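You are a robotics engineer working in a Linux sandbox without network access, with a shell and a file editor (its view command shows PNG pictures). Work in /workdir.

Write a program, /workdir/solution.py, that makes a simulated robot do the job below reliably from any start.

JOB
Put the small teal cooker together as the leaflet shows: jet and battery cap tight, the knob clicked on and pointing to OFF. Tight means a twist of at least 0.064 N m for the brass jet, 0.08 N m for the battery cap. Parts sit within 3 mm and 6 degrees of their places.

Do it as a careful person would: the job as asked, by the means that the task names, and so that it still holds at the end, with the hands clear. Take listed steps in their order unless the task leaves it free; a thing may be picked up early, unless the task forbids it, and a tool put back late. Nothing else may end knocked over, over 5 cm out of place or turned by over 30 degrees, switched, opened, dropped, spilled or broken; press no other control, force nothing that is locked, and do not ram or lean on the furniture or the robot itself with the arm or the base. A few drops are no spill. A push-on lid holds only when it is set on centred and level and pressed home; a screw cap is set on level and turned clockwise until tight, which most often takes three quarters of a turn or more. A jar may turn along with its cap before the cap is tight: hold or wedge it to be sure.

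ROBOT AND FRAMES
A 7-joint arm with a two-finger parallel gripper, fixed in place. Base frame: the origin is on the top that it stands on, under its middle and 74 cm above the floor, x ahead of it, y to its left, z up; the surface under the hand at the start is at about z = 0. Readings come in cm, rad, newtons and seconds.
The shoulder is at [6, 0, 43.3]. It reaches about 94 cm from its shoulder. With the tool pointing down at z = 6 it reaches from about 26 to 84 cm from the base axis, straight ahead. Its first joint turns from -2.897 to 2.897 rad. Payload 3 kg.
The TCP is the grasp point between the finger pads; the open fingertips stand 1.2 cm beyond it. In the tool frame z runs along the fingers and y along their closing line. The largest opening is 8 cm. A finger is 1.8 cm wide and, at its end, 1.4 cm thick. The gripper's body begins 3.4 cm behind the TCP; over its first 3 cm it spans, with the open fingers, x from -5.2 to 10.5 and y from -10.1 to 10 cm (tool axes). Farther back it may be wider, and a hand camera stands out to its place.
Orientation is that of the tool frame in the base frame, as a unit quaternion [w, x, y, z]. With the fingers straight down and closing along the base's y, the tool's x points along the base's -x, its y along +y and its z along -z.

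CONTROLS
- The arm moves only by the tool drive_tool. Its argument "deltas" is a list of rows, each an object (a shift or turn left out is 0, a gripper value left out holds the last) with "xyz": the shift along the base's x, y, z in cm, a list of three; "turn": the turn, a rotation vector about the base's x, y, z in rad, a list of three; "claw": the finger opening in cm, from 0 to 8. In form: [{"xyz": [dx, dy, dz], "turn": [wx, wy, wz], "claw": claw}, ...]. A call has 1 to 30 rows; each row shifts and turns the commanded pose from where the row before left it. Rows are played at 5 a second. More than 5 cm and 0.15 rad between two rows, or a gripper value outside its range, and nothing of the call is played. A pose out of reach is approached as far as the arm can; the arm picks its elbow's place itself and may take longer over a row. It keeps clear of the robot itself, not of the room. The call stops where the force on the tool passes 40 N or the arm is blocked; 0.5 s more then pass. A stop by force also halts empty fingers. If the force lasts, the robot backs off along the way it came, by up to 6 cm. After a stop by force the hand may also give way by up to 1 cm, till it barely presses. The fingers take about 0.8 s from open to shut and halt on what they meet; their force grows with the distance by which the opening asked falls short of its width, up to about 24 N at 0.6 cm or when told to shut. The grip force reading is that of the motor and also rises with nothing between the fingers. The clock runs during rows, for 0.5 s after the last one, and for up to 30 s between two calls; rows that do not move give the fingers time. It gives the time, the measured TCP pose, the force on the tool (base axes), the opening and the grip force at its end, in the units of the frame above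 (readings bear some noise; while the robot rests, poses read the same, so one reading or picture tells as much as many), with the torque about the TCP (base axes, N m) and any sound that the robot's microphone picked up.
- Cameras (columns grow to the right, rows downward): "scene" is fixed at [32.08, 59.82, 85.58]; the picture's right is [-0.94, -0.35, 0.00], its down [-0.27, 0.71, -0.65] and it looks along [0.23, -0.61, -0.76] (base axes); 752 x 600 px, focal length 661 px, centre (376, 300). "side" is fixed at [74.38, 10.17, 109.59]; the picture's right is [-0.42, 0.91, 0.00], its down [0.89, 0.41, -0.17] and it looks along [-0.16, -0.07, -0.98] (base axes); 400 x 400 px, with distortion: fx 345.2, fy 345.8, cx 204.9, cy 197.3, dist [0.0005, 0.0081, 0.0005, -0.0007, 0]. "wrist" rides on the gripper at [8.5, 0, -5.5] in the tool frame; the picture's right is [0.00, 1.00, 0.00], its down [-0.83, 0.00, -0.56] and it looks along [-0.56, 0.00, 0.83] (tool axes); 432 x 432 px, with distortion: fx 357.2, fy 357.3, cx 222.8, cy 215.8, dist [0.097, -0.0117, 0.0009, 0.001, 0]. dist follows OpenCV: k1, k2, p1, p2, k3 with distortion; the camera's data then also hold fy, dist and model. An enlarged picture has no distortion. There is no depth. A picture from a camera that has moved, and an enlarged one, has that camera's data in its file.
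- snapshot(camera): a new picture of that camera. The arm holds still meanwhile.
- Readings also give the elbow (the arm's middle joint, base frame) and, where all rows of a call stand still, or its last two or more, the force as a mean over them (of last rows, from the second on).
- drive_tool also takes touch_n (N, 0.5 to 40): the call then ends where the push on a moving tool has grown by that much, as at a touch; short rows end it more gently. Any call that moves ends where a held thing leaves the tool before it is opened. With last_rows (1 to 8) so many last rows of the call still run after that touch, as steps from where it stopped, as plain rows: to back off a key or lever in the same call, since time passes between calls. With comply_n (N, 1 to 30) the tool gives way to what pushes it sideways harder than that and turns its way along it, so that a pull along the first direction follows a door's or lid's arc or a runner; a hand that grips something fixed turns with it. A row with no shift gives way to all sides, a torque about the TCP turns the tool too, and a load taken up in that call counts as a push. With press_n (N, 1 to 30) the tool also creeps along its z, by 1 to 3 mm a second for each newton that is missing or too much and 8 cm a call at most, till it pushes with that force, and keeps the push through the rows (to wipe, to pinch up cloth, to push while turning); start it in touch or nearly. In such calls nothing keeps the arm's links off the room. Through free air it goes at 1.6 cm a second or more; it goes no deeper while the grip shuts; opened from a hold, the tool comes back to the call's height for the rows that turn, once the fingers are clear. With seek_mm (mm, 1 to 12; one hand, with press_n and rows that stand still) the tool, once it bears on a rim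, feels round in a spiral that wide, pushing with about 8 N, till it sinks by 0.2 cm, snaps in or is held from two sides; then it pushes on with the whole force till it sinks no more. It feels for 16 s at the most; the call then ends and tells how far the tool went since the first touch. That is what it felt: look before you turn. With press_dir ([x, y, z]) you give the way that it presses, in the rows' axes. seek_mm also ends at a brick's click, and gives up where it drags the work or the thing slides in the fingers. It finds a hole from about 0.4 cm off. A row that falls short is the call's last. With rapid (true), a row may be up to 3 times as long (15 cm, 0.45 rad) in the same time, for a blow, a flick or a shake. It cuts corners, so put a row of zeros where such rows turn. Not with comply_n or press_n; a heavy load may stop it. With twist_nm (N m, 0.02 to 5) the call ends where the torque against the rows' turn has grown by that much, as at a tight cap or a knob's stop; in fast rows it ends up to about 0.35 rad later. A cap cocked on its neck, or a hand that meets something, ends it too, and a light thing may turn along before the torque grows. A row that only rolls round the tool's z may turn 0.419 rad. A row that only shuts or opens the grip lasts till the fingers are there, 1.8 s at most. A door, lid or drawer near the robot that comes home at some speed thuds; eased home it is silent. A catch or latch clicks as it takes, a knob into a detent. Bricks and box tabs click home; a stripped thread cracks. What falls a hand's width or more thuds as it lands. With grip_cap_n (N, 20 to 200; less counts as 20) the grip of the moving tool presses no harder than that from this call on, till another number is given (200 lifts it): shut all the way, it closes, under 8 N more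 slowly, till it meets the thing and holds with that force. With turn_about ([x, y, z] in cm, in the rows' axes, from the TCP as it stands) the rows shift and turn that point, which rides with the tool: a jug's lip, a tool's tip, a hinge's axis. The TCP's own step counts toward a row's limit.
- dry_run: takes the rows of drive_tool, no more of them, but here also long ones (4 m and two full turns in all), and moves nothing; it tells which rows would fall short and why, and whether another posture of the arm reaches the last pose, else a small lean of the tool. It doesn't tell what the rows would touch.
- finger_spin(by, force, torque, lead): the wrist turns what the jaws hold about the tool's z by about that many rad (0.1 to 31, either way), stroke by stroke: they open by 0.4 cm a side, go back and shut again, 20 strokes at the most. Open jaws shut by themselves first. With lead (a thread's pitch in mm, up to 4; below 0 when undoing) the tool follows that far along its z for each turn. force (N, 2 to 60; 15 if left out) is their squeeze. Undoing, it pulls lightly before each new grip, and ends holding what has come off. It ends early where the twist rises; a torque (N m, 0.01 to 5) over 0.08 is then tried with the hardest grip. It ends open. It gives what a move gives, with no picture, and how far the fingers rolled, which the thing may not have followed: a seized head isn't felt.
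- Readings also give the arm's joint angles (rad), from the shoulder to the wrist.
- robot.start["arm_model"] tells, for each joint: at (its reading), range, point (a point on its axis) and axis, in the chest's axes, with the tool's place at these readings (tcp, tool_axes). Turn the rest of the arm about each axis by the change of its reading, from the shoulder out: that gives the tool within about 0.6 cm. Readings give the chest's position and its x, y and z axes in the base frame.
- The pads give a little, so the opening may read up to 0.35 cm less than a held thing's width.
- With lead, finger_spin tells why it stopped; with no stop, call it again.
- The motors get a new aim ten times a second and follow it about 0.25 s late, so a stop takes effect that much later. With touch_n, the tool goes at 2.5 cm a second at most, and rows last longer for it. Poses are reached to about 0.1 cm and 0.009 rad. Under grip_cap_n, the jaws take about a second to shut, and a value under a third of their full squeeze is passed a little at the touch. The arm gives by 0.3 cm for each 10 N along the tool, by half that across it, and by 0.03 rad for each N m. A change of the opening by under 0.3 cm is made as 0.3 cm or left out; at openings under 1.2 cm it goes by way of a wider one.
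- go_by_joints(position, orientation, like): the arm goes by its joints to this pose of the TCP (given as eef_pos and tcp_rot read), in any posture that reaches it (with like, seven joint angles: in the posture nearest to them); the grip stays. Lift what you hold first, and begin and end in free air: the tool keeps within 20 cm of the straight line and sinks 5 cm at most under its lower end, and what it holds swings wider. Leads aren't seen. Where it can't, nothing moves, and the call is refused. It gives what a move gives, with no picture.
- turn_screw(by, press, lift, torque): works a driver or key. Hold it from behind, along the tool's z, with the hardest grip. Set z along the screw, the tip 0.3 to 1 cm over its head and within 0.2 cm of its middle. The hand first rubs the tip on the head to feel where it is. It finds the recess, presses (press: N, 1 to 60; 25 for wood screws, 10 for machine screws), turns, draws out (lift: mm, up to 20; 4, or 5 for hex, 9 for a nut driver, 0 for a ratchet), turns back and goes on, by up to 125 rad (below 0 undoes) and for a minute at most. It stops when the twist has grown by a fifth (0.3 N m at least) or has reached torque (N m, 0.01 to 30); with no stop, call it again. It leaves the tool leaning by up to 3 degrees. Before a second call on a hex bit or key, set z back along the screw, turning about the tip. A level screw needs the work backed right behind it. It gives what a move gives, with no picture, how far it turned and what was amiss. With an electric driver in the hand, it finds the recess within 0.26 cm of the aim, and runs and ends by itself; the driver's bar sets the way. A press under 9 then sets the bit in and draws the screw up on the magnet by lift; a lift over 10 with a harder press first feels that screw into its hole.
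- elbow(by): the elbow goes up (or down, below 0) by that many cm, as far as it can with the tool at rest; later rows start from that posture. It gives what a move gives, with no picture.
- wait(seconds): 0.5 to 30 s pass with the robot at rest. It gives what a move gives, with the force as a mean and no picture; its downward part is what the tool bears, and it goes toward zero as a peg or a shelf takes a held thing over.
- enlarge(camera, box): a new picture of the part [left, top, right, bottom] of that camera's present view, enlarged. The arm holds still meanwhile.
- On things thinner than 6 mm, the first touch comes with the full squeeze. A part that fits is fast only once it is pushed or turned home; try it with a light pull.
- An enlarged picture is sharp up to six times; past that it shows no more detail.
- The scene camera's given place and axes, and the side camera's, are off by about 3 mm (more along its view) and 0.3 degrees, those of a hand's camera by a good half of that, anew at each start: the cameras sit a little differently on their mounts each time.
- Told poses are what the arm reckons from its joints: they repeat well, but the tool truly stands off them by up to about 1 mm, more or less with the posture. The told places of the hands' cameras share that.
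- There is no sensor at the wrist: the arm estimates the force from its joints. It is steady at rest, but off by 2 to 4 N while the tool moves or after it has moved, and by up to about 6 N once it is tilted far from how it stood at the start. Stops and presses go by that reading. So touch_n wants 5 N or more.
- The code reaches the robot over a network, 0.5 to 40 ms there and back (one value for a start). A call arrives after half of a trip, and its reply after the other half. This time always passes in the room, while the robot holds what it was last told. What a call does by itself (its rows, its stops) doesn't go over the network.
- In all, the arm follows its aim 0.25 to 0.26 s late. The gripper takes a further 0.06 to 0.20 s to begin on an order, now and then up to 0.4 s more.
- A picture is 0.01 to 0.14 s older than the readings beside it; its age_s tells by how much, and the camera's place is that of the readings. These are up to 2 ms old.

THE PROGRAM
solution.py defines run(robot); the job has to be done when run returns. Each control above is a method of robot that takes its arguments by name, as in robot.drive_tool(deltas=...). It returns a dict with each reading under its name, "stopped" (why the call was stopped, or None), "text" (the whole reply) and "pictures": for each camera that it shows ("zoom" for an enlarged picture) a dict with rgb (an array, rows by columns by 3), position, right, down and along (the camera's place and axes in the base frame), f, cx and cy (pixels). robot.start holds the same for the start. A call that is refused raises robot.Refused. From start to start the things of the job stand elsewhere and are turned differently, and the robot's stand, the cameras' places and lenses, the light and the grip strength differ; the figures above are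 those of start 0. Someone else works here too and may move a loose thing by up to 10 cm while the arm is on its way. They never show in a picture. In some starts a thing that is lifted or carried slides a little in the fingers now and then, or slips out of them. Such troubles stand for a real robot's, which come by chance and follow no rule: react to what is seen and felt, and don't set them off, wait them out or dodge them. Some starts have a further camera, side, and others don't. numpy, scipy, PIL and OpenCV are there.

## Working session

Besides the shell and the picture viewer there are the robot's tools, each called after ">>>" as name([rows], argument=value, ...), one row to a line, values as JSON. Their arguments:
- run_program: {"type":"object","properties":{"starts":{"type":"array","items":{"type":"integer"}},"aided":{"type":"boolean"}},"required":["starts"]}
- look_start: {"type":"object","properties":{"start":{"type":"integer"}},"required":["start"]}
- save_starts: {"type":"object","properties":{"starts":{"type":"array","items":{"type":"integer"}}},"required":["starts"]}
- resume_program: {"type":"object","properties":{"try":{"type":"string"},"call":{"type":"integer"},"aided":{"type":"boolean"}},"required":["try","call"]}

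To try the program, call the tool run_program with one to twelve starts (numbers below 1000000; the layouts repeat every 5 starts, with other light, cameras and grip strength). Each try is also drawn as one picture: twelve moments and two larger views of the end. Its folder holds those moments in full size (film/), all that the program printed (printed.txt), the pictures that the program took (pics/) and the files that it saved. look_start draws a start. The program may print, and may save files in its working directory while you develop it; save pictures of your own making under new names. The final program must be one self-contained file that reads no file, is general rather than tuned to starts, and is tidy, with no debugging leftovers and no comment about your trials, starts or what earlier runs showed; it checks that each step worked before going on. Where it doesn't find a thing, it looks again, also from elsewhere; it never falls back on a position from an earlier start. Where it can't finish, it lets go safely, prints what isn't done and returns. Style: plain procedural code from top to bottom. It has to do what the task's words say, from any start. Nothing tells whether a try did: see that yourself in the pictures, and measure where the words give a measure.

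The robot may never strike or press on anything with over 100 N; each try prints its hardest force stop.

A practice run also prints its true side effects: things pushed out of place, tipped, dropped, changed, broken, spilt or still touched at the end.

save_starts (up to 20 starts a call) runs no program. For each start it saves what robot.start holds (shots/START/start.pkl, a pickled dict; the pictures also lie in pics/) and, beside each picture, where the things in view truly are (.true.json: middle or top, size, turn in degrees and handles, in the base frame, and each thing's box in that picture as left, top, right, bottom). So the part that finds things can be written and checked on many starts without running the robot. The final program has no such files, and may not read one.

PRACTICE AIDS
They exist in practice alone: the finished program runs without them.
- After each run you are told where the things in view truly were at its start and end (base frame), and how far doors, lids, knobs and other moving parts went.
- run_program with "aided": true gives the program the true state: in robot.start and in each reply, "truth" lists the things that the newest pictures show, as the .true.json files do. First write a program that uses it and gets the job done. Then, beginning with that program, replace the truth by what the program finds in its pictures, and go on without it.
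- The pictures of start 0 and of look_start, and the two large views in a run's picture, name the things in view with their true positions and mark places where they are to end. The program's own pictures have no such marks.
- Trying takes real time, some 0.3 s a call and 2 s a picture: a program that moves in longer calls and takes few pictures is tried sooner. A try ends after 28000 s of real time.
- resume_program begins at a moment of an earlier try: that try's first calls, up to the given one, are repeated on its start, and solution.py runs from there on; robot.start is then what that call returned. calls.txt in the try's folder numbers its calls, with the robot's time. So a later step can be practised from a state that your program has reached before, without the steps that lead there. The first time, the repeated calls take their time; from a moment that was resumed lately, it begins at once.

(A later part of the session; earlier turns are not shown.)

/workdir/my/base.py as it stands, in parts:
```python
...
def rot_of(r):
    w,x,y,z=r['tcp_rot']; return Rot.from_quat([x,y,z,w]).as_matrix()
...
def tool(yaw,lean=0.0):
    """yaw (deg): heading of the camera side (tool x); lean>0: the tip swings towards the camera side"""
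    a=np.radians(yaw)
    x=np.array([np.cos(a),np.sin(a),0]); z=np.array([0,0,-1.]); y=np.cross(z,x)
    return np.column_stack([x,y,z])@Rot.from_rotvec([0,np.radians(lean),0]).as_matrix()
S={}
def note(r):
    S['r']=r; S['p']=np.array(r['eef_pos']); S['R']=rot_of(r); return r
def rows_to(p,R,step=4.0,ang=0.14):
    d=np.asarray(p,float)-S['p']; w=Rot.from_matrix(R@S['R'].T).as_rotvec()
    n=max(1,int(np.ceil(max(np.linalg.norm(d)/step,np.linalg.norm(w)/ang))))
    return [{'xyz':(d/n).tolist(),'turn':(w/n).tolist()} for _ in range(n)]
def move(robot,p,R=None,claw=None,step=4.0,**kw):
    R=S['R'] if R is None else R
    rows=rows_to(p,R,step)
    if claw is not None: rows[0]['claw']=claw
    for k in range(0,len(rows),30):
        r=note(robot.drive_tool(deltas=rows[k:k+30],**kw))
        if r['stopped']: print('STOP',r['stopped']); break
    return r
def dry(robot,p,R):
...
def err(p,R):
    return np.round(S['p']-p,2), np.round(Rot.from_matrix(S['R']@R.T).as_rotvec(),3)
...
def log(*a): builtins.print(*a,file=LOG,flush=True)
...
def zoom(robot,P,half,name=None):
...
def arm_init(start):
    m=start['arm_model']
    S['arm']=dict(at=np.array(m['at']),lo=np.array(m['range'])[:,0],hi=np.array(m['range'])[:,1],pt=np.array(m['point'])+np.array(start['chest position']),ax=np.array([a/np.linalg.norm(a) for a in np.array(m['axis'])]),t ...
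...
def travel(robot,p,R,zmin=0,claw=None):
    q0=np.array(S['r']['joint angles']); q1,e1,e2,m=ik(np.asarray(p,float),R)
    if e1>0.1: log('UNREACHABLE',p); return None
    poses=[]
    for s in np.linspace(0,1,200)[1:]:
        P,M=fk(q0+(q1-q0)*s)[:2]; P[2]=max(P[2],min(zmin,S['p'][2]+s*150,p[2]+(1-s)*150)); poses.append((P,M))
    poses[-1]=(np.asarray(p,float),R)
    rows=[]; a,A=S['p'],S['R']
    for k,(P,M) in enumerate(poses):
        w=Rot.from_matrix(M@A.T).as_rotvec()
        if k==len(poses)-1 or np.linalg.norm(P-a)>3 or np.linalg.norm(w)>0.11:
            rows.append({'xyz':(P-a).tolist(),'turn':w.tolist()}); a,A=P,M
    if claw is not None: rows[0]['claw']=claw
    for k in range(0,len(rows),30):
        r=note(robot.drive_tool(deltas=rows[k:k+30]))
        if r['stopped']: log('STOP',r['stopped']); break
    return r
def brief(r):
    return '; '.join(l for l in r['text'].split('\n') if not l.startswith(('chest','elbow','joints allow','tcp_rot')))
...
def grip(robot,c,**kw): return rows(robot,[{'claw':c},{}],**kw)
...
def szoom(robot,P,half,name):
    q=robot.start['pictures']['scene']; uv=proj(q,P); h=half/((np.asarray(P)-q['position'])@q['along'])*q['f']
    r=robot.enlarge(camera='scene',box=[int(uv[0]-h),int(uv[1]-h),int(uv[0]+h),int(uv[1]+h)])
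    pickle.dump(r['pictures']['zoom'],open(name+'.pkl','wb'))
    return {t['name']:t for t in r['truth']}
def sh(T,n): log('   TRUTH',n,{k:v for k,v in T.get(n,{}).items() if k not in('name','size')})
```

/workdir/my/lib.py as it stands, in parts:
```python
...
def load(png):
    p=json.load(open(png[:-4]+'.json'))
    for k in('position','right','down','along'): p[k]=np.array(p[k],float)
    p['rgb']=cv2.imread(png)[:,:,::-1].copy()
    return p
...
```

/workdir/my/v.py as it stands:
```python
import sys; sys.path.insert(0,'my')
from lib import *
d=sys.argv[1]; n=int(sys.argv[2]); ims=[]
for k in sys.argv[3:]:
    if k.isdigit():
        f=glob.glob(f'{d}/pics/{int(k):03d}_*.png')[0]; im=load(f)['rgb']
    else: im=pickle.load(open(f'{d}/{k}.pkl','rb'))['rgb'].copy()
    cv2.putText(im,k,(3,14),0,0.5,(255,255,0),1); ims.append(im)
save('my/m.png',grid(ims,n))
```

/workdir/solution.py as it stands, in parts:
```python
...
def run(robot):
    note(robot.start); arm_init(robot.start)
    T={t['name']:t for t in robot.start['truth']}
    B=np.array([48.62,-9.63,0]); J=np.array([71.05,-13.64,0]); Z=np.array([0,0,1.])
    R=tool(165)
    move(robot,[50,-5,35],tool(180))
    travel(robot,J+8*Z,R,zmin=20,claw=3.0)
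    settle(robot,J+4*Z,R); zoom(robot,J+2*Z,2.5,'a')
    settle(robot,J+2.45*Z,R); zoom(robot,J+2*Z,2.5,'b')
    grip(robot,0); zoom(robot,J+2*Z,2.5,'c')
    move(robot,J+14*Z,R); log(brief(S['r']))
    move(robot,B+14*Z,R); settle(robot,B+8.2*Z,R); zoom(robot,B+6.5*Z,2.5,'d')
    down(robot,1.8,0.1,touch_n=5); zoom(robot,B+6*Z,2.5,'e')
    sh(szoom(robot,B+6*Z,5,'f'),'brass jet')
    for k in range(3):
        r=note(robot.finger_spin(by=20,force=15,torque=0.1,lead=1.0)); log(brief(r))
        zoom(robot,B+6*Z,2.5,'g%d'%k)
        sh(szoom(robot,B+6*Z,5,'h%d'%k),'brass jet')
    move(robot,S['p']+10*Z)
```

```bash
cd /workdir; d=$(ls -d runs/* | tail -1); echo $d; cut -c1-600 $d/log.txt; python3 my/v.py $d 4 a b c d e g0 g1 g2
```

```text
runs/007_start0
   settle (array([-0.02,  0.02,  0.06]), array([ 0.005,  0.005, -0.001]))
   settle (array([ 0.02, -0.05, -0.09]), array([-0.004,  0.003, -0.001]))
   settle (array([0.01, 0.06, 0.06]), array([-0.001, -0.006, -0.001]))
   settle (array([0.04, 0.  , 0.03]), array([-0.004,  0.003, -0.001]))
   settle (array([-0.01,  0.03, -0.04]), array([ 0.005,  0.005, -0.001]))
   settle (array([ 0.01, -0.01, -0.05]), array([-0.001, -0.006, -0.003]))
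    {} time_s: 11.1; eef_pos: [70.99, -13.69, 2.41]; contact_force: [1.4, 1.0, 0.4]; mean force: [1.21, 0.61, 0.23]; ft_torque: [0.01, 0.21, -0.01]; opening: 1.47; grip_force: 24.1; joint angles: [0.007, 1.058, -0.223, 1.578, 0.384, 0.545, -0.18]
time_s: 12.3; eef_pos: [71.03, -13.66, 14.02]; contact_force: [1.2, 1.5, 0.1]; ft_torque: [-0.05, 0.22, -0.22]; opening: 1.47; grip_force: 24.2; joint angles: [0.084, 0.803, -0.318, 1.712, 0.351, 0.686, -0.15]
   settle (array([0.02, 0.02, 0.03]), array([ 0.002, -0.   , -0.001]))
   settle (array([-0.02,  0.03,  0.03]), array([ 0.002,  0.002, -0.001]))
   settle (array([ 0.05, -0.05,  0.01]), array([-0.003, -0.004,  0.003]))
    {'touch_n': 5} time_s: 20.0; eef_pos: [48.61, -9.64, 6.8]; contact_force: [1.0, -1.3, 1.4]; ft_torque: [0.35, -0.07, 0.14]; opening: 1.47; grip_force: 23.8; joint angles: [-0.026, 0.588, -0.089, 2.473, 0.531, 0.093, -0.372]; stopped in row 15: the force on the tool changed by as much as was asked; the commanded pose now lies on the row's line, as far along as the tool got
   TRUTH brass jet {'centre': [48.6, -9.7, 6.3], 'yaw': 135.0, 'tilt': 0, 'foot_top_z': [5.4, 7.1]}
time_s: 80.4; eef_pos: [48.66, -9.64, 6.49]; contact_force: [1.2, -0.6, 0.2]; mean force: [1.36, -0.6, 0.23]; ft_torque: [0.21, 0.19, -0.2]; opening: 2.51; grip_force: 0.0; joint angles: [0.38, 0.677, -0.408, 2.386, 1.101, 0.283, 1.861]; fingers rolled: 18.326; strokes: 7
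   TRUTH brass jet {'centre': [48.6, -9.7, 6.0], 'yaw': 165.0, 'tilt': 0, 'foot_top_z': [5.1, 6.8]}
time_s: 122.7; eef_pos: [48.59, -9.68, 6.42]; contact_force: [0.7, -0.3, 0.5]; mean force: [0.82, -0.14, 0.51]; ft_torque: [0.1, 0.16, -0.12]; opening: 2.48; grip_force: 0.0; joint angles: [-0.258, 0.59, 0.005, 2.489, -0.161, 0.07, -0.716]; fingers rolled: 6.807; strokes: 5; stopped: the twist at the wrist rose to the torque asked for
   TRUTH brass jet {'centre': [48.6, -9.7, 5.9], 'yaw': 135.0, 'tilt': 0, 'foot_top_z': [5.0, 6.7]}
time_s: 133.9; eef_pos: [48.61, -9.66, 6.41]; contact_force: [1.1, 0.1, -0.2]; mean force: [1.15, 0.14, -0.04]; ft_torque: [0.13, 0.37, -0.04]; opening: 2.51; grip_force: 0.0; joint angles: [-0.251, 0.59, 0.005, 2.489, -0.131, 0.07, -0.665]; fingers rolled: 0.035; strokes: 2; stopped: the twist at the wrist rose to the torque asked for
   TRUTH brass jet {'centre': [48.6, -9.7, 5.9], 'yaw': 135.0, 'tilt': 0, 'foot_top_z': [5.0, 6.7]}
```

View /workdir/my/m.png

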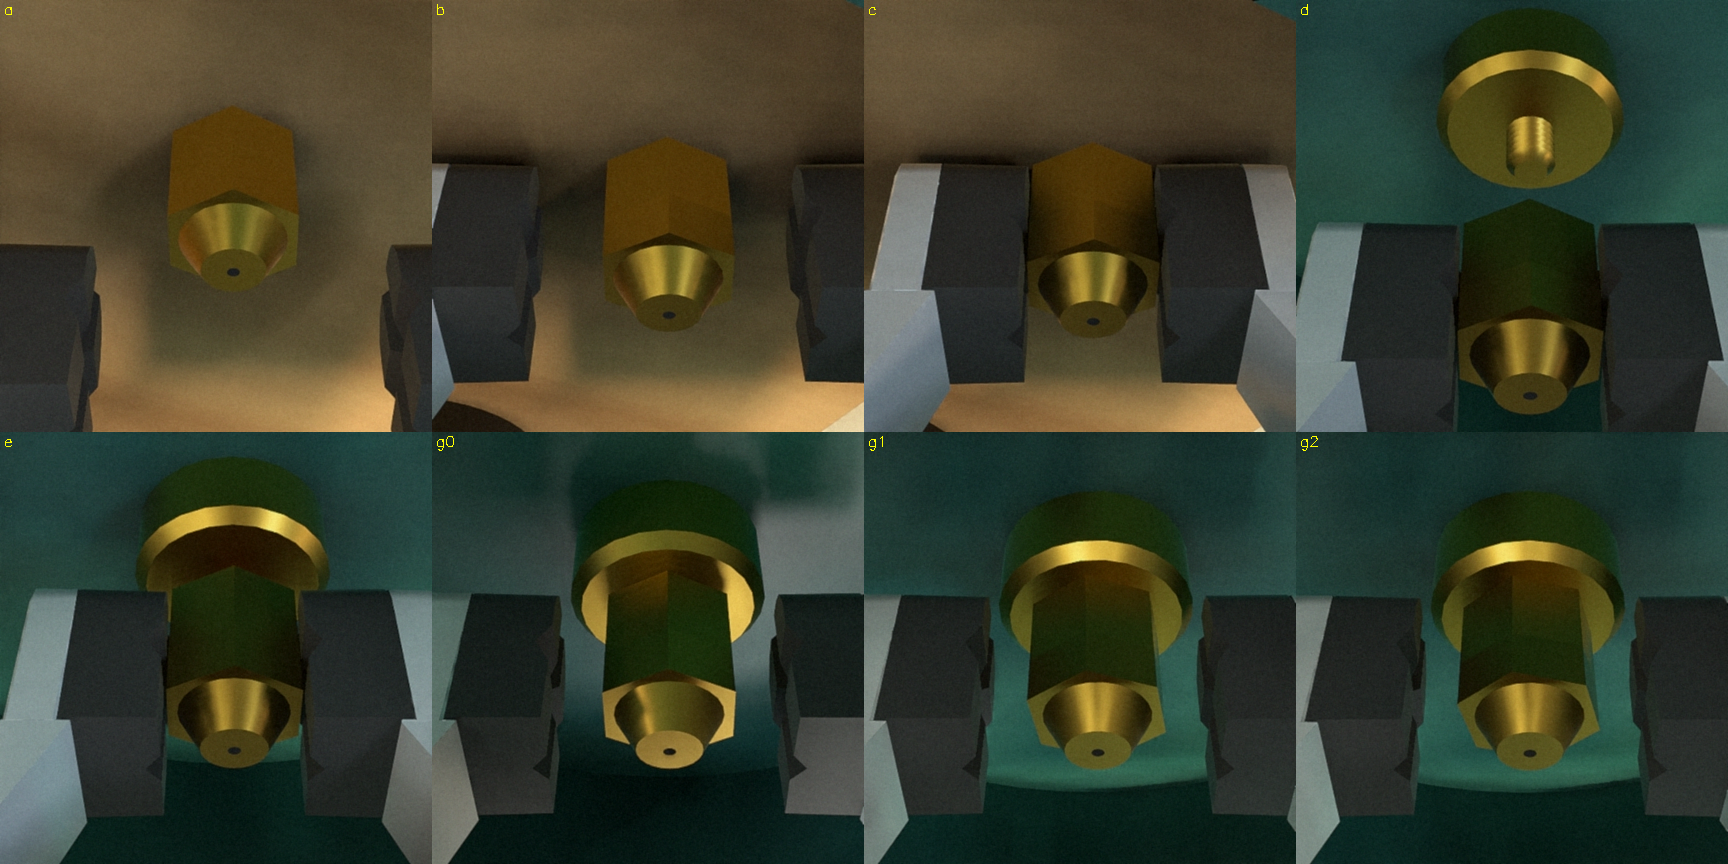

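```bash
cd /workdir; cat > my/e1.py <<'E'
def run(robot):
    note(robot.start); arm_init(robot.start)
    cp=S['p'].copy(); cR=S['R'].copy()
    def go(d,w=(0,0,0),n=1,z=0,**kw):
        nonlocal cp,cR
        r=note(robot.drive_tool(deltas=[{'xyz':[x/n for x in d],'turn':[x/n for x in w]}]*n+[{}]*z,**kw))
        cp=cp+np.array(d); cR=Rot.from_rotvec(w).as_matrix()@cR
        log(d,w,n,z,*err(cp,cR),r['contact_force'],r['ft_torque'],r['time_s'])
    go([10,20,-20],n=10)
    for k in range(3): go([0,0,0])
    for k in range(4): go([0.02,0,0])
    for k in range(4): go([0.1,0,0])
    for k in range(4): go([-0.1,0,0])
    for k in range(4): go([0,0,-0.3])
    for k in range(4): go([0,0,1],n=5,z=3)
    for k in range(3): go([0,0,-1],n=5,z=3,touch_n=5)
    for k in range(3): go([0,0,0],[0,0,0.01])
    for k in range(3): go([0,3,0],n=3); go([0,-3,0],n=3)
    r=note(robot.wait(seconds=1)); log(*err(cp,cR),r['contact_force'])
E
cat my/base.py my/e1.py > solution.py
```

```text
(no output)
```

>>> run_program(starts=[0])

```text
start 0: the program ran to its end; ended at 42 s after 37 calls; force stops 0; side effects: none; picture: runs/008_start0/film.png
truly, at the start (base frame, cm): small teal cooker middle [49.9, -8.3, 4.2], turned 136.0 degrees; mixing tube middle [39.9, 11.6, 3.1], turned 138.0 degrees; copper air collar middle [33.7, 16.9, 1.7], turned 138.0 degrees; spill dish middle [27.7, 5.4, 1.8], turned 138.0 degrees; burner cup middle [26.2, 22.3, 2.1], turned 138.0 degrees; brass flame ring middle [42.1, 19.8, 1.9], turned 138.0 degrees; black burner disc middle [35.0, 25.9, 1.7], turned 138.0 degrees; black pot rest middle [65.6, -31.6, 4.3], turned 135.0 degrees; spark battery middle [15.4, 11.0, 3.5], turned 138.0 degrees; chrome dial ring middle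 [83.0, -25.7, 1.5], turned 135.0 degrees; brass jet middle [71.0, -13.7, 1.9], turned 135.0 degrees; battery cap middle [20.0, 16.0, 2.4], turned 138.0 degrees; pointer knob middle [76.9, -19.6, 2.3], turned 135.0 degrees; cooker leaflet middle [29.3, -29.4, 13.3], turned 132.0 degrees
truly, at the end (base frame, cm): small teal cooker middle [49.9, -8.3, 4.2], turned 136.0 degrees; mixing tube middle [39.9, 11.6, 3.1], turned 138.0 degrees; copper air collar middle [33.7, 16.9, 1.7], turned 138.0 degrees; spill dish middle [27.7, 5.4, 1.8], turned 138.0 degrees; burner cup middle [26.2, 22.3, 2.1], turned 138.0 degrees; brass flame ring middle [42.1, 19.8, 1.9], turned 138.0 degrees; black burner disc middle [35.0, 25.9, 1.7], turned 138.0 degrees; black pot rest middle [65.6, -31.6, 4.3], turned 135.0 degrees; spark battery middle [15.4, 11.0, 3.5], turned 138.0 degrees; chrome dial ring middle [83.0, -25.7, 1.5], turned 135.0 degrees; brass jet middle [71.0, -13.7, 1.9], turned 135.0 degrees; battery cap middle [20.0, 16.0, 2.4], turned 138.0 degrees; pointer knob middle [76.9, -19.6, 2.3], turned 135.0 degrees; cooker leaflet middle [29.3, -29.4, 13.3], turned 132.0 degrees; cooker parts board middle [69.4, -27.7, 0.5], turned 135.0 degrees; cooker parts board middle [30.0, 14.0, 1.1], turned 138.0 degrees
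```

```bash
cd /workdir; d=$(ls -d runs/* | tail -1); echo $d; cut -c1-600 $d/log.txt
```

```text
runs/008_start0
[10, 20, -20] (0, 0, 0) 10 0 [ 0.03 -0.01 -0.04] [-0.     0.002 -0.002] [0.8, -0.6, 1.1] [0.16, 0.26, -0.12] 2.5
[0, 0, 0] (0, 0, 0) 1 0 [ 0.   -0.02 -0.01] [ 0.002  0.    -0.   ] [0.8, -0.7, 1.0] [0.16, 0.25, -0.13] 3.3
[0, 0, 0] (0, 0, 0) 1 0 [ 0.01 -0.02 -0.01] [ 0.002  0.    -0.   ] [0.8, -0.7, 0.9] [0.16, 0.25, -0.14] 4.0
[0, 0, 0] (0, 0, 0) 1 0 [ 0.01 -0.02 -0.01] [ 0.002  0.    -0.   ] [0.8, -0.7, 0.9] [0.16, 0.26, -0.13] 4.7
[0.02, 0, 0] (0, 0, 0) 1 0 [-0.01 -0.02 -0.01] [ 0.002  0.    -0.   ] [0.8, -0.7, 1.0] [0.16, 0.24, -0.14] 5.5
[0.02, 0, 0] (0, 0, 0) 1 0 [-0.04 -0.02 -0.01] [ 0.002  0.    -0.   ] [0.7, -0.7, 1.0] [0.15, 0.25, -0.14] 6.2
[0.02, 0, 0] (0, 0, 0) 1 0 [-0.06 -0.02 -0.01] [ 0.002  0.    -0.   ] [0.8, -0.6, 1.0] [0.15, 0.26, -0.14] 6.9
[0.02, 0, 0] (0, 0, 0) 1 0 [-0.06 -0.02 -0.01] [ 0.002  0.    -0.   ] [0.9, -0.7, 1.4] [0.13, 0.28, -0.13] 7.7
[0.1, 0, 0] (0, 0, 0) 1 0 [-0.01 -0.03 -0.01] [ 0.002  0.    -0.   ] [0.1, 0.9, 1.7] [-0.15, 0.16, -0.06] 8.4
[0.1, 0, 0] (0, 0, 0) 1 0 [0.01 0.02 0.01] [ 0.002  0.    -0.   ] [0.3, -0.2, 0.0] [0.01, 0.21, -0.12] 9.1
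[0.1, 0, 0] (0, 0, 0) 1 0 [-0.04 -0.04 -0.01] [ 0.002  0.    -0.   ] [1.0, 1.4, 0.2] [-0.07, 0.26, -0.14] 9.8
[0.1, 0, 0] (0, 0, 0) 1 0 [-0.04  0.   -0.01] [ 0.002  0.    -0.   ] [1.0, 0.9, 0.5] [-0.09, 0.2, -0.13] 10.6
[-0.1, 0, 0] (0, 0, 0) 1 0 [-0.03 -0.04 -0.01] [ 0.002  0.    -0.   ] [0.6, 1.2, 0.4] [-0.1, 0.15, -0.14] 11.3
[-0.1, 0, 0] (0, 0, 0) 1 0 [-0.   -0.06 -0.02] [ 0.002  0.    -0.   ] [0.8, 1.2, 0.8] [-0.09, 0.18, -0.11] 12.0
[-0.1, 0, 0] (0, 0, 0) 1 0 [-0.06  0.   -0.01] [ 0.002  0.    -0.   ] [1.6, 1.1, 0.2] [-0.01, 0.27, -0.13] 12.8
[-0.1, 0, 0] (0, 0, 0) 1 0 [-0.04 -0.07 -0.02] [ 0.002  0.    -0.   ] [2.3, 0.3, 0.3] [0.12, 0.35, -0.13] 13.5
[0, 0, -0.3] (0, 0, 0) 1 0 [-0.04 -0.05 -0.02] [ 0.002  0.    -0.   ] [3.1, 0.7, 0.2] [0.07, 0.36, -0.06] 14.2
[0, 0, -0.3] (0, 0, 0) 1 0 [-0.02 -0.02 -0.03] [ 0.002  0.    -0.   ] [0.9, -0.5, 0.6] [0.26, 0.0, -0.07] 14.9
[0, 0, -0.3] (0, 0, 0) 1 0 [-0.02 -0.05  0.05] [ 0.002  0.    -0.   ] [1.5, -0.2, 0.9] [0.21, 0.1, -0.07] 15.7
[0, 0, -0.3] (0, 0, 0) 1 0 [ 0.01 -0.07  0.02] [ 0.002  0.    -0.002] [2.3, -0.2, 0.4] [0.19, 0.14, -0.03] 16.4
[0, 0, 1] (0, 0, 0) 5 3 [-0.08 -0.01 -0.01] [ 0.002  0.    -0.   ] [1.2, -0.3, -1.3] [0.1, 0.08, -0.05] 18.5
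[0, 0, 1] (0, 0, 0) 5 3 [-0.03 -0.02  0.02] [ 0.002  0.    -0.   ] [1.4, -0.1, 0.8] [0.09, 0.09, -0.06] 20.7
[0, 0, 1] (0, 0, 0) 5 3 [-0.04 -0.06 -0.04] [ 0.002  0.    -0.   ] [1.0, -1.0, 0.4] [0.14, 0.18, -0.22] 22.8
[0, 0, 1] (0, 0, 0) 5 3 [-0.04 -0.03 -0.02] [ 0.002  0.    -0.   ] [2.3, -0.5, -1.1] [0.17, 0.26, -0.02] 24.9
[0, 0, -1] (0, 0, 0) 5 3 [-0.03 -0.02  0.  ] [ 0.002  0.    -0.   ] [1.2, -1.3, -0.1] [0.25, 0.17, 0.18] 27.1
[0, 0, -1] (0, 0, 0) 5 3 [-0.03  0.    0.03] [ 0.002  0.    -0.   ] [1.4, 0.5, 0.3] [0.04, 0.31, 0.16] 29.2
[0, 0, -1] (0, 0, 0) 5 3 [-0.02 -0.02 -0.03] [ 0.002  0.    -0.   ] [1.4, -1.4, 1.3] [0.45, 0.27, -0.04] 31.3
[0, 0, 0] [0, 0, 0.01] 1 0 [-0.02 -0.01 -0.03] [ 0.002  0.    -0.002] [2.0, -0.7, 0.9] [0.4, 0.27, 0.01] 32.0
[0, 0, 0] [0, 0, 0.01] 1 0 [-0.02 -0.01 -0.03] [ 0.002  0.    -0.002] [1.1, 0.1, 0.6] [0.29, 0.17, 0.02] 32.8
[0, 0, 0] [0, 0, 0.01] 1 0 [-0.02 -0.02 -0.04] [ 0.002  0.    -0.004] [1.2, 0.0, 1.0] [0.28, 0.19, 0.02] 33.5
[0, 3, 0] (0, 0, 0) 3 0 [-0.01 -0.08 -0.03] [-0.     0.    -0.004] [1.0, -1.0, 0.8] [0.37, 0.29, -0.04] 34.6
[0, -3, 0] (0, 0, 0) 3 0 [-0.07 -0.03 -0.05] [ 0.002  0.    -0.004] [1.4, 1.5, -1.0] [0.06, 0.29, 0.05] 35.8
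[0, 3, 0] (0, 0, 0) 3 0 [-0.06 -0.02 -0.05] [-0.     0.    -0.004] [0.7, -1.9, -1.7] [0.32, 0.02, -0.11] 36.9
[0, -3, 0] (0, 0, 0) 3 0 [ 0.04 -0.06  0.01] [ 0.002  0.    -0.004] [1.5, -0.3, -0.9] [0.22, 0.06, 0.08] 38.0
[0, 3, 0] (0, 0, 0) 3 0 [-0.05 -0.03 -0.04] [-0.     0.    -0.004] [0.5, -2.2, 0.5] [0.35, -0.08, -0.07] 39.2
[0, -3, 0] (0, 0, 0) 3 0 [ 0.02 -0.02 -0.02] [ 0.002  0.    -0.004] [1.0, -0.1, -0.3] [0.23, 0.3, -0.09] 40.3
[ 0.01  0.   -0.02] [ 0.002  0.    -0.004] [1.0, 0.0, -0.2]
```

```bash
cd /workdir; python3 - <<'E'
s=open('my/base.py').read()
s=s.replace("""    S['r']=r; S['p']=np.array(r['eef_pos']); S['R']=rot_of(r); return r""","""    S['r']=r; S['p']=np.array(r['eef_pos']); S['R']=rot_of(r); S['cp']=S['p'].copy(); S['cR']=S['R'].copy(); return r""")
s=s.replace("""d=np.asarray(p,float)-S['p']; w=Rot.from_matrix(R@S['R'].T).as_rotvec()
    n=max""","""d=np.asarray(p,float)-S['cp']; w=Rot.from_matrix(R@S['cR'].T).as_rotvec()
    n=max""")
s=s.replace("""    R=S['R'] if R is None else R
""","""    R=S['cR'] if R is None else R
""")
s=s.replace("""        if r['stopped']: print('STOP',r['stopped']); break
    return r""","""        if r['stopped']: log('STOP',brief(r)); return r
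    believe(p,R)
    return r
def believe(p,R):
    if np.linalg.norm(S['p']-p)<0.15: S['cp']=np.asarray(p)*0.7+0.3*S['p']; S['cR']=Rot.from_rotvec(0.3*Rot.from_matrix(S['R']@R.T).as_rotvec()).as_matrix()@R
    else: log('OFF',err(p,R))""")
s=s.replace("rows=[]; a,A=S['p'],S['R']","rows=[]; a,A=S['cp'],S['cR']")
s=s.replace("""        if r['stopped']: log('STOP',r['stopped']); break
    return r""","""        if r['stopped']: log('STOP',brief(r)); return r
    believe(p,R)
    return r""")
s+='''
Z=np.array([0,0,1.])
def pick(robot,name,xy,h,R,op,z0=1.0):
    P=np.array([xy[0],xy[1],z0+h])
    travel(robot,P+8*Z,R,zmin=18,claw=op)
    move(robot,P+1.5*Z,R); move(robot,P,R,step=0.4,touch_n=6); cp,cR=S['cp'],S['cR']
    grip(robot,0); S['cp'],S['cR']=cp,cR
    move(robot,P+4*Z,R,step=1); r=robot.wait(seconds=1); log(name,'held',brief(r)); zoom(robot,S['p']-Z*0.7,4 if name not in('dish','rest') else 9,name+'_held')
def place(robot,name,full,xy,seat,h,R,op,clear=4,**kw):
    P=np.array([xy[0],xy[1],seat+h])
    travel(robot,P+(clear+3)*Z,R,zmin=18); move(robot,P+clear*Z,R); zoom(robot,S['p']-Z*2.5,5,name+'_over')
    r=move(robot,P-0.5*Z,R,step=0.15,touch_n=6); log(name,'seat',S['p'][2]-h)
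    grip(robot,op); move(robot,S['p']+7*Z,R); sh(szoom(robot,P,6,name+'_done'),full)
'''
open('my/base.py','w').write(s)
E
cat > my/e1.py <<'E'
def run(robot):
    note(robot.start); 
    s0=pickle.load(open('/workdir/shots/0/start.pkl','rb')); arm_init(s0); log(list(robot.start), list(robot.start['pictures']))
    robot.start=s0
    B=[48.62,-9.63]
    R=tool(180); pick(robot,'tube',[39.89,11.65],3.3,R,5.5); place(robot,'tube','mixing tube',B,4.0,3.3,R,4.6,clear=3.5)
    pick(robot,'collar',[33.63,16.95],1.45,R,6); place(robot,'collar','copper air collar',B,4.38,1.45,R,5.4,clear=4.5)
    R=tool(185,15); pick(robot,'dish',[27.65,5.42],1.95,R,6.6); place(robot,'dish','spill dish',B,5.52,1.95,R,6.4,clear=3.5)
    R=tool(200); pick(robot,'cup',[26.18,22.31],2.0,R,7.6); place(robot,'cup','burner cup',B,7.15,2.0,R,7,clear=2)
    R=tool(180); pick(robot,'ring',[42.11,19.85],1.95,R,7.6); place(robot,'ring','brass flame ring',B,8.65,1.95,R,7,clear=2)
    pick(robot,'disc',[34.97,25.93],1.85,R,7.6); place(robot,'disc','black burner disc',B,9.75,1.85,R,7,clear=2)
E
cat my/base.py my/e1.py > solution.py
```

```text
(no output)
```

>>> resume_program(try="runs/007_start0", call=31, aided=true)

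```text
start 0: the program ran to its end; ended at 258 s after 84 calls; force stops 0; side effects: none; picture: runs/009_start0/film.png
truly, at the start (base frame, cm): small teal cooker middle [49.9, -8.3, 4.2], turned 136.0 degrees; mixing tube middle [39.9, 11.6, 3.1], turned 138.0 degrees; copper air collar middle [33.7, 16.9, 1.7], turned 138.0 degrees; spill dish middle [27.7, 5.4, 1.8], turned 138.0 degrees; burner cup middle [26.2, 22.3, 2.1], turned 138.0 degrees; brass flame ring middle [42.1, 19.8, 1.9], turned 138.0 degrees; black burner disc middle [35.0, 25.9, 1.7], turned 138.0 degrees; black pot rest middle [65.6, -31.6, 4.3], turned 135.0 degrees; spark battery middle [15.4, 11.0, 3.5], turned 138.0 degrees; chrome dial ring middle [83.0, -25.7, 1.5], turned 135.0 degrees; brass jet middle [71.0, -13.7, 1.9], turned 135.0 degrees; battery cap middle [20.0, 16.0, 2.4], turned 138.0 degrees; pointer knob middle [76.9, -19.6, 2.3], turned 135.0 degrees; cooker leaflet middle [29.3, -29.4, 13.3], turned 132.0 degrees
truly, at the end (base frame, cm): small teal cooker middle [49.9, -8.3, 4.2], turned 136.0 degrees; mixing tube middle [48.6, -9.6, 6.1], turned 139.0 degrees; copper air collar middle [48.6, -9.5, 5.1], turned 139.0 degrees; spill dish middle [47.3, -0.4, 7.0], turned -166.0 degrees; burner cup middle [49.7, -13.5, 6.9], turned -125.0 degrees; brass flame ring middle [48.7, -10.0, 8.0], turned 145.0 degrees; black burner disc middle [48.9, -10.8, 9.1], turned 141.0 degrees; black pot rest middle [65.6, -31.6, 4.3], turned 135.0 degrees; spark battery middle [15.4, 11.0, 3.5], turned 138.0 degrees; chrome dial ring middle [83.0, -25.7, 1.5], turned 135.0 degrees; brass jet middle [48.6, -9.7, 5.9], turned 135.0 degrees; battery cap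 middle [1.3, 11.9, 1.4], turned 152.0 degrees; pointer knob middle [76.9, -19.6, 2.3], turned 135.0 degrees; cooker leaflet middle [29.3, -29.4, 13.3], turned 132.0 degrees; cooker parts board middle [69.4, -27.7, 0.5], turned 135.0 degrees; cooker parts board middle [30.0, 14.0, 1.1], turned 138.0 degrees
```

```bash
cd /workdir; d=$(ls -d runs/* | tail -1); echo $d; sed -e 's/joint angles: \[[^]]*\]//; s/ft_torque: \[[^]]*\];//' $d/log.txt | cut -c1-330; python3 my/v.py $d 4 {tube,collar,dish,cup}_held {tube,collar,dish,cup}_over {tube,collar,dish,cup}_done
```

```text
runs/009_start0
['stopped', 'text', 'time_s', 'eef_pos', 'tcp_rot', 'contact_force', 'ft_torque', 'opening', 'grip_force', 'joint angles', 'elbow', "joints allow a turn about the tool's z of", 'chest position', 'chest axes', 'truth', 'pictures', 'arm_model'] []
    {} time_s: 141.0; eef_pos: [39.92, 11.63, 4.27]; contact_force: [1.0, -0.3, 0.2]; mean force: [1.11, -0.42, 0.41];  opening: 3.4; grip_force: 24.0; 
tube held time_s: 144.1; eef_pos: [39.9, 11.68, 8.3]; contact_force: [1.3, 0.1, -1.2]; mean force: [1.32, 0.08, -1.26];  opening: 3.4; grip_force: 24.3; 
STOP time_s: 153.4; eef_pos: [48.64, -9.64, 7.28]; contact_force: [2.1, -0.8, 0.2];  opening: 3.4; grip_force: 23.9; ; stopped in row 25: the force on the tool changed by as much as was asked; the commanded pose now lies on the row's line, as far along as the tool got
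tube seat 3.9800000000000004
    {} time_s: 154.6; eef_pos: [48.63, -9.64, 7.27]; contact_force: [2.2, -0.8, 0.0]; mean force: [2.17, -0.78, -0.03];  opening: 4.6; grip_force: 0.1; 
   TRUTH mixing tube {'centre': [48.6, -9.7, 6.1], 'yaw': 139.0, 'tilt': 0, 'foot_top_z': [4.0, 8.2]}
    {} time_s: 162.6; eef_pos: [33.59, 16.91, 2.47]; contact_force: [1.5, 0.4, -0.4]; mean force: [1.36, 0.44, -0.2];  opening: 4.21; grip_force: 23.5; 
collar held time_s: 165.5; eef_pos: [33.6, 16.95, 6.39]; contact_force: [2.8, 0.0, -1.0]; mean force: [2.81, -0.13, -1.02];  opening: 4.21; grip_force: 24.0; 
STOP time_s: 176.5; eef_pos: [48.66, -9.66, 5.87]; contact_force: [1.8, 0.0, 0.9];  opening: 4.21; grip_force: 23.6; ; stopped in row 30: the force on the tool changed by as much as was asked; the commanded pose now lies on the row's line, as far along as the tool got
collar seat 4.42
    {} time_s: 177.6; eef_pos: [48.66, -9.66, 5.87]; contact_force: [1.6, 0.1, 0.8]; mean force: [1.62, 0.13, 0.85];  opening: 5.41; grip_force: 0.1; 
   TRUTH copper air collar {'centre': [48.7, -9.7, 5.1], 'yaw': 138.0, 'tilt': 0, 'foot_top_z': [4.4, 5.8]}
STOP time_s: 185.6; eef_pos: [27.61, 5.42, 3.36]; contact_force: [1.5, 0.0, 1.8];  opening: 6.6; grip_force: 0.1; ; stopped in row 4: the force on the tool changed by as much as was asked; the commanded pose now lies on the row's line, as far along as the tool got
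    {} time_s: 187.1; eef_pos: [27.65, 5.44, 3.4]; contact_force: [1.6, 0.2, 3.7]; mean force: [1.79, 0.12, 2.67];  opening: 0.23; grip_force: 24.0; 
dish held time_s: 190.1; eef_pos: [27.71, 5.45, 6.95]; contact_force: [1.0, 0.0, -1.1]; mean force: [0.97, -0.04, -0.99];  opening: 0.23; grip_force: 24.0; 
STOP time_s: 197.7; eef_pos: [48.66, -9.59, 9.99]; contact_force: [1.6, -0.4, 1.0];  opening: 0.23; grip_force: 24.2; ; stopped in row 9: the force on the tool changed by as much as was asked; the commanded pose now lies on the row's line, as far along as the tool got
dish seat 8.040000000000001
    {} time_s: 199.2; eef_pos: [48.65, -9.61, 9.97]; contact_force: [1.0, 1.8, 1.0]; mean force: [1.16, 0.97, 1.21];  opening: 6.37; grip_force: 0.1; 
   TRUTH spill dish {'centre': [47.8, -2.0, 7.6], 'yaw': -165.0, 'tilt': 7, 'foot_top_z': [5.9, 9.4]}
    {} time_s: 208.4; eef_pos: [26.2, 22.32, 3.01]; contact_force: [1.2, -0.3, -0.4]; mean force: [1.68, 0.09, -0.02];  opening: 5.75; grip_force: 23.7; 
cup held time_s: 211.5; eef_pos: [26.19, 22.28, 6.98]; contact_force: [1.7, 0.0, -0.7]; mean force: [1.77, 0.0, -0.65];  opening: 5.75; grip_force: 24.1; 
STOP time_s: 218.5; eef_pos: [48.61, -9.6, 11.19]; contact_force: [2.1, 1.2, 2.1];  opening: 5.75; grip_force: 24.1; ; stopped in row 2: the force on the tool changed by as much as was asked; the commanded pose now lies on the row's line, as far along as the tool got
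cup seat 9.19
    {} time_s: 219.8; eef_pos: [48.61, -9.6, 11.18]; contact_force: [2.3, 1.1, 1.0]; mean force: [2.32, 1.16, 1.15];  opening: 6.97; grip_force: 0.0; 
   TRUTH burner cup {'centre': [49.6, -13.5, 6.9], 'yaw': -124.0, 'tilt': 134, 'foot_top_z': [3.2, 10.5]}
    {} time_s: 227.3; eef_pos: [42.07, 19.92, 2.97]; contact_force: [2.9, 0.3, 0.4]; mean force: [2.79, 0.15, 0.25];  opening: 5.77; grip_force: 24.1; 
ring held time_s: 230.2; eef_pos: [42.08, 19.85, 6.94]; contact_force: [2.1, 0.2, -1.7]; mean force: [2.05, 0.24, -1.66];  opening: 5.77; grip_force: 24.2; 
STOP time_s: 237.0; eef_pos: [48.64, -9.59, 11.17]; contact_force: [1.3, 1.0, 0.9];  opening: 5.77; grip_force: 24.0; ; stopped in row 12: the force on the tool changed by as much as was asked; the commanded pose now lies on the row's line, as far along as the tool got
ring seat 9.22
    {} time_s: 238.1; eef_pos: [48.64, -9.59, 11.16]; contact_force: [1.4, 1.0, 1.1]; mean force: [1.39, 0.91, 1.09];  opening: 6.97; grip_force: 0.1; 
   TRUTH brass flame ring {'centre': [48.9, -10.6, 8.7], 'yaw': 149.0, 'tilt': 47, 'foot_top_z': [5.1, 12.3]}
    {} time_s: 246.9; eef_pos: [34.92, 25.97, 2.81]; contact_force: [1.9, -1.9, -0.4]; mean force: [1.58, -1.21, -0.04];  opening: 5.5; grip_force: 23.7; 
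disc held time_s: 250.0; eef_pos: [34.98, 25.93, 6.88]; contact_force: [0.8, 0.6, -2.9]; mean force: [0.83, 0.6, -2.89];  opening: 5.5; grip_force: 23.7; 
STOP time_s: 256.3; eef_pos: [48.65, -9.64, 13.02]; contact_force: [1.4, -0.4, 0.2];  opening: 5.5; grip_force: 24.3; ; stopped in row 6: the force on the tool changed by as much as was asked; the commanded pose now lies on the row's line, as far along as the tool got
disc seat 11.17
    {} time_s: 257.5; eef_pos: [48.65, -9.64, 13.02]; contact_force: [1.6, -0.5, 0.3]; mean force: [1.48, -0.42, 0.3];  opening: 6.99; grip_force: 0.0; 
   TRUTH black burner disc {'centre': [48.9, -10.8, 9.1], 'yaw': 141.0, 'tilt': 18, 'foot_top_z': [7.3, 11.0]}
```

View /workdir/my/m.png

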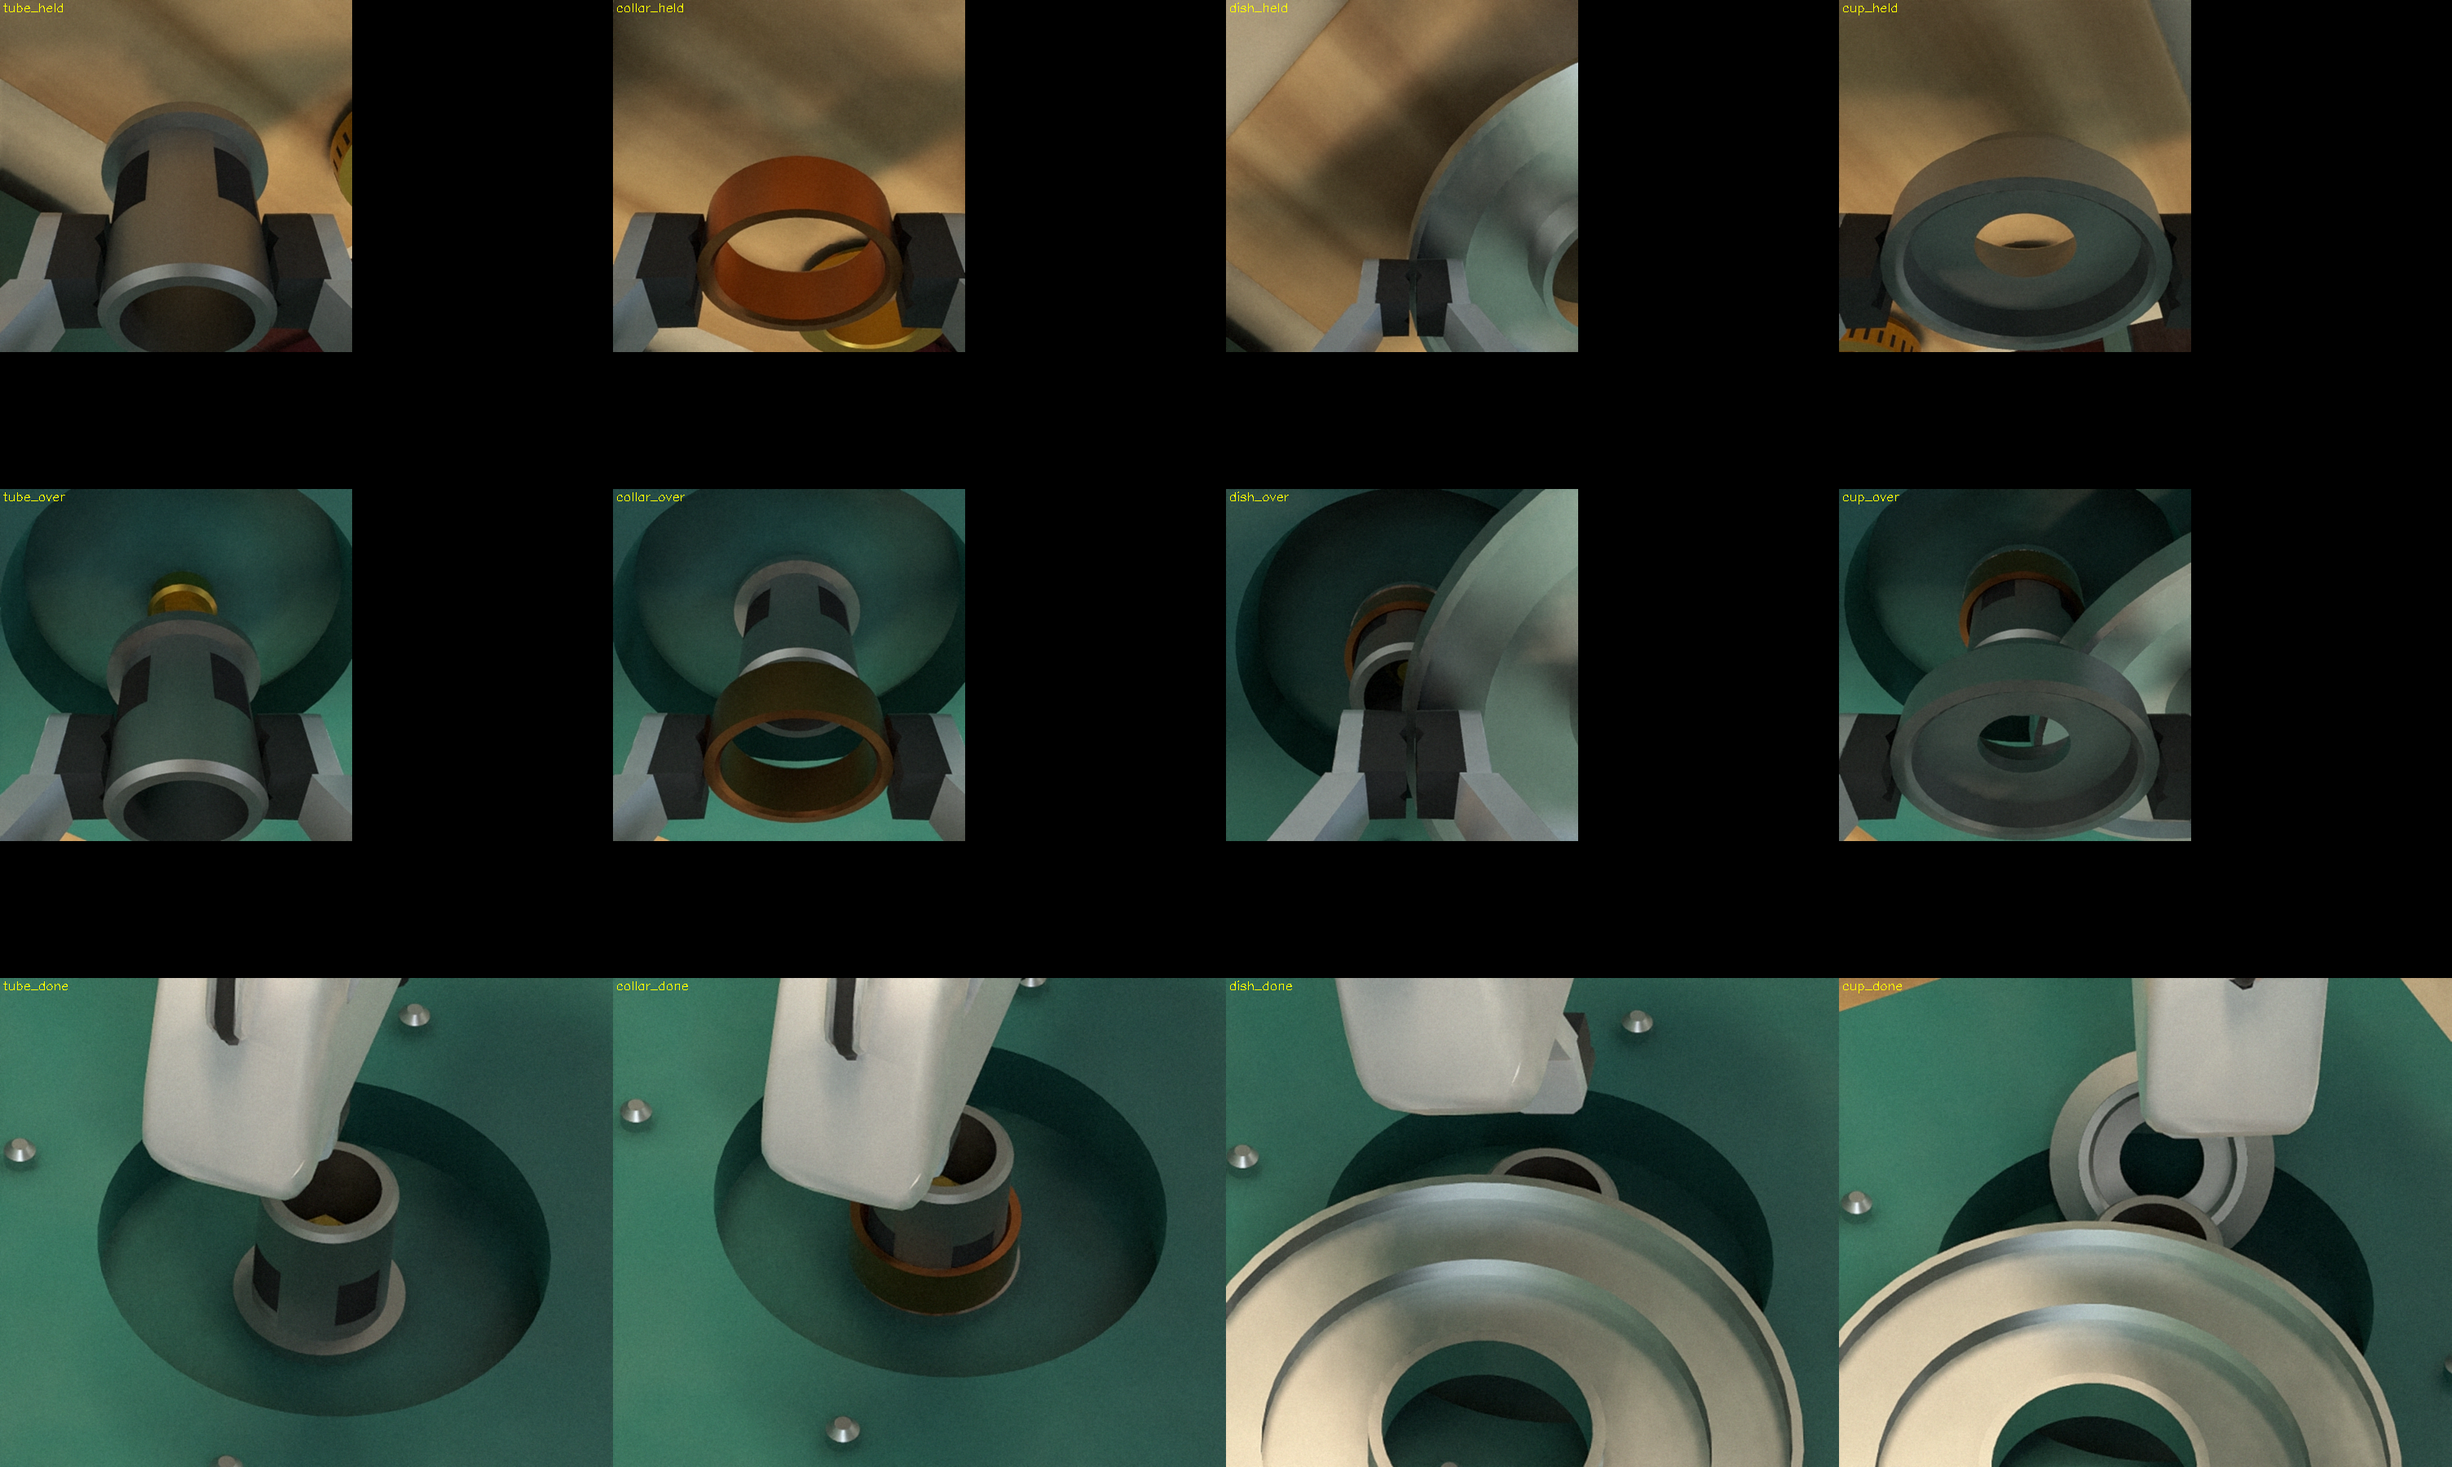

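```bash
cd /workdir; sed -n 50,64p runs/009_start0/calls.txt; python3 - <<'E'
s=open('my/v.py').read()
s=s.replace("    cv2.putText","    im=cv2.resize(im,(im.shape[1]*W//im.shape[0],W),interpolation=cv2.INTER_AREA)\n    cv2.putText").replace("ims=[]","ims=[]; import os; W=int(os.environ.get('W',330))")
open('my/v.py','w').write(s)
E
cat > my/e1.py <<'E'
def run(robot):
    note(robot.start); 
    s0=pickle.load(open('/workdir/shots/0/start.pkl','rb')); arm_init(s0)
    robot.start=s0
    T0={t['name']:t for t in json.load(open('/workdir/shots/0/pics/000_scene.true.json'))['things']}
    def rep(tag):
        r=robot.snapshot(camera='scene'); pickle.dump(r['pictures']['scene'],open(tag+'.pkl','wb'))
        log(tag,S['p'],S['r']['time_s'],[(t['name'],t['centre'],t['yaw'],t['tilt']) for t in r['truth'] if t['name'] in T0 and np.linalg.norm(np.array(t['centre'])-T0[t['name']]['centre'])>0.15])
    rep('s0')
    R=tool(185,15); P=np.array([27.65,5.42,2.95])
    for k,h in enumerate((22,16,12,8,5,3)):
        travel(robot,P+h*Z,R,claw=6.6); rep('s%d'%(k+1))
import json
E
cat my/base.py my/e1.py > solution.py
```

```text
50 163.9 s drive_tool
51 165.5 s wait
52 165.5 s enlarge
53 168.8 s drive_tool
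54 169.6 s drive_tool
55 169.6 s enlarge
56 176.5 s drive_tool
57 177.6 s drive_tool
58 178.7 s drive_tool
59 178.7 s enlarge
60 183.1 s drive_tool
61 184.1 s drive_tool
62 185.6 s drive_tool
63 187.1 s drive_tool
64 188.6 s drive_tool
```

>>> resume_program(try="runs/009_start0", call=59, aided=true)

```text
start 0: the program ran to its end; ended at 183 s after 10 calls; force stops 0; side effects: none; picture: runs/010_start0/film.png
truly, at the start (base frame, cm): small teal cooker middle [49.9, -8.3, 4.2], turned 136.0 degrees; mixing tube middle [39.9, 11.6, 3.1], turned 138.0 degrees; copper air collar middle [33.7, 16.9, 1.7], turned 138.0 degrees; spill dish middle [27.7, 5.4, 1.8], turned 138.0 degrees; burner cup middle [26.2, 22.3, 2.1], turned 138.0 degrees; brass flame ring middle [42.1, 19.8, 1.9], turned 138.0 degrees; black burner disc middle [35.0, 25.9, 1.7], turned 138.0 degrees; black pot rest middle [65.6, -31.6, 4.3], turned 135.0 degrees; spark battery middle [15.4, 11.0, 3.5], turned 138.0 degrees; chrome dial ring middle [83.0, -25.7, 1.5], turned 135.0 degrees; brass jet middle [71.0, -13.7, 1.9], turned 135.0 degrees; battery cap middle [20.0, 16.0, 2.4], turned 138.0 degrees; pointer knob middle [76.9, -19.6, 2.3], turned 135.0 degrees; cooker leaflet middle [29.3, -29.4, 13.3], turned 132.0 degrees
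truly, at the end (base frame, cm): small teal cooker middle [49.9, -8.3, 4.2], turned 136.0 degrees; mixing tube middle [48.6, -9.7, 6.1], turned 139.0 degrees; copper air collar middle [48.7, -9.7, 5.1], turned 138.0 degrees; spill dish middle [27.7, 5.4, 1.8], turned 138.0 degrees; burner cup middle [26.2, 22.3, 2.1], turned 138.0 degrees; brass flame ring middle [42.1, 19.8, 1.9], turned 138.0 degrees; black burner disc middle [35.0, 25.9, 1.7], turned 138.0 degrees; black pot rest middle [65.6, -31.6, 4.3], turned 135.0 degrees; spark battery middle [15.4, 11.0, 3.5], turned 138.0 degrees; chrome dial ring middle [83.0, -25.7, 1.5], turned 135.0 degrees; brass jet middle [48.6, -9.7, 5.9], turned 135.0 degrees; battery cap middle [20.0, 16.0, 2.4], turned 138.0 degrees; pointer knob middle [76.9, -19.6, 2.3], turned 135.0 degrees; cooker parts board middle [30.0, 14.0, 1.1], turned 138.0 degrees; cooker leaflet middle [29.3, -29.4, 13.3], turned 132.0 degrees
```

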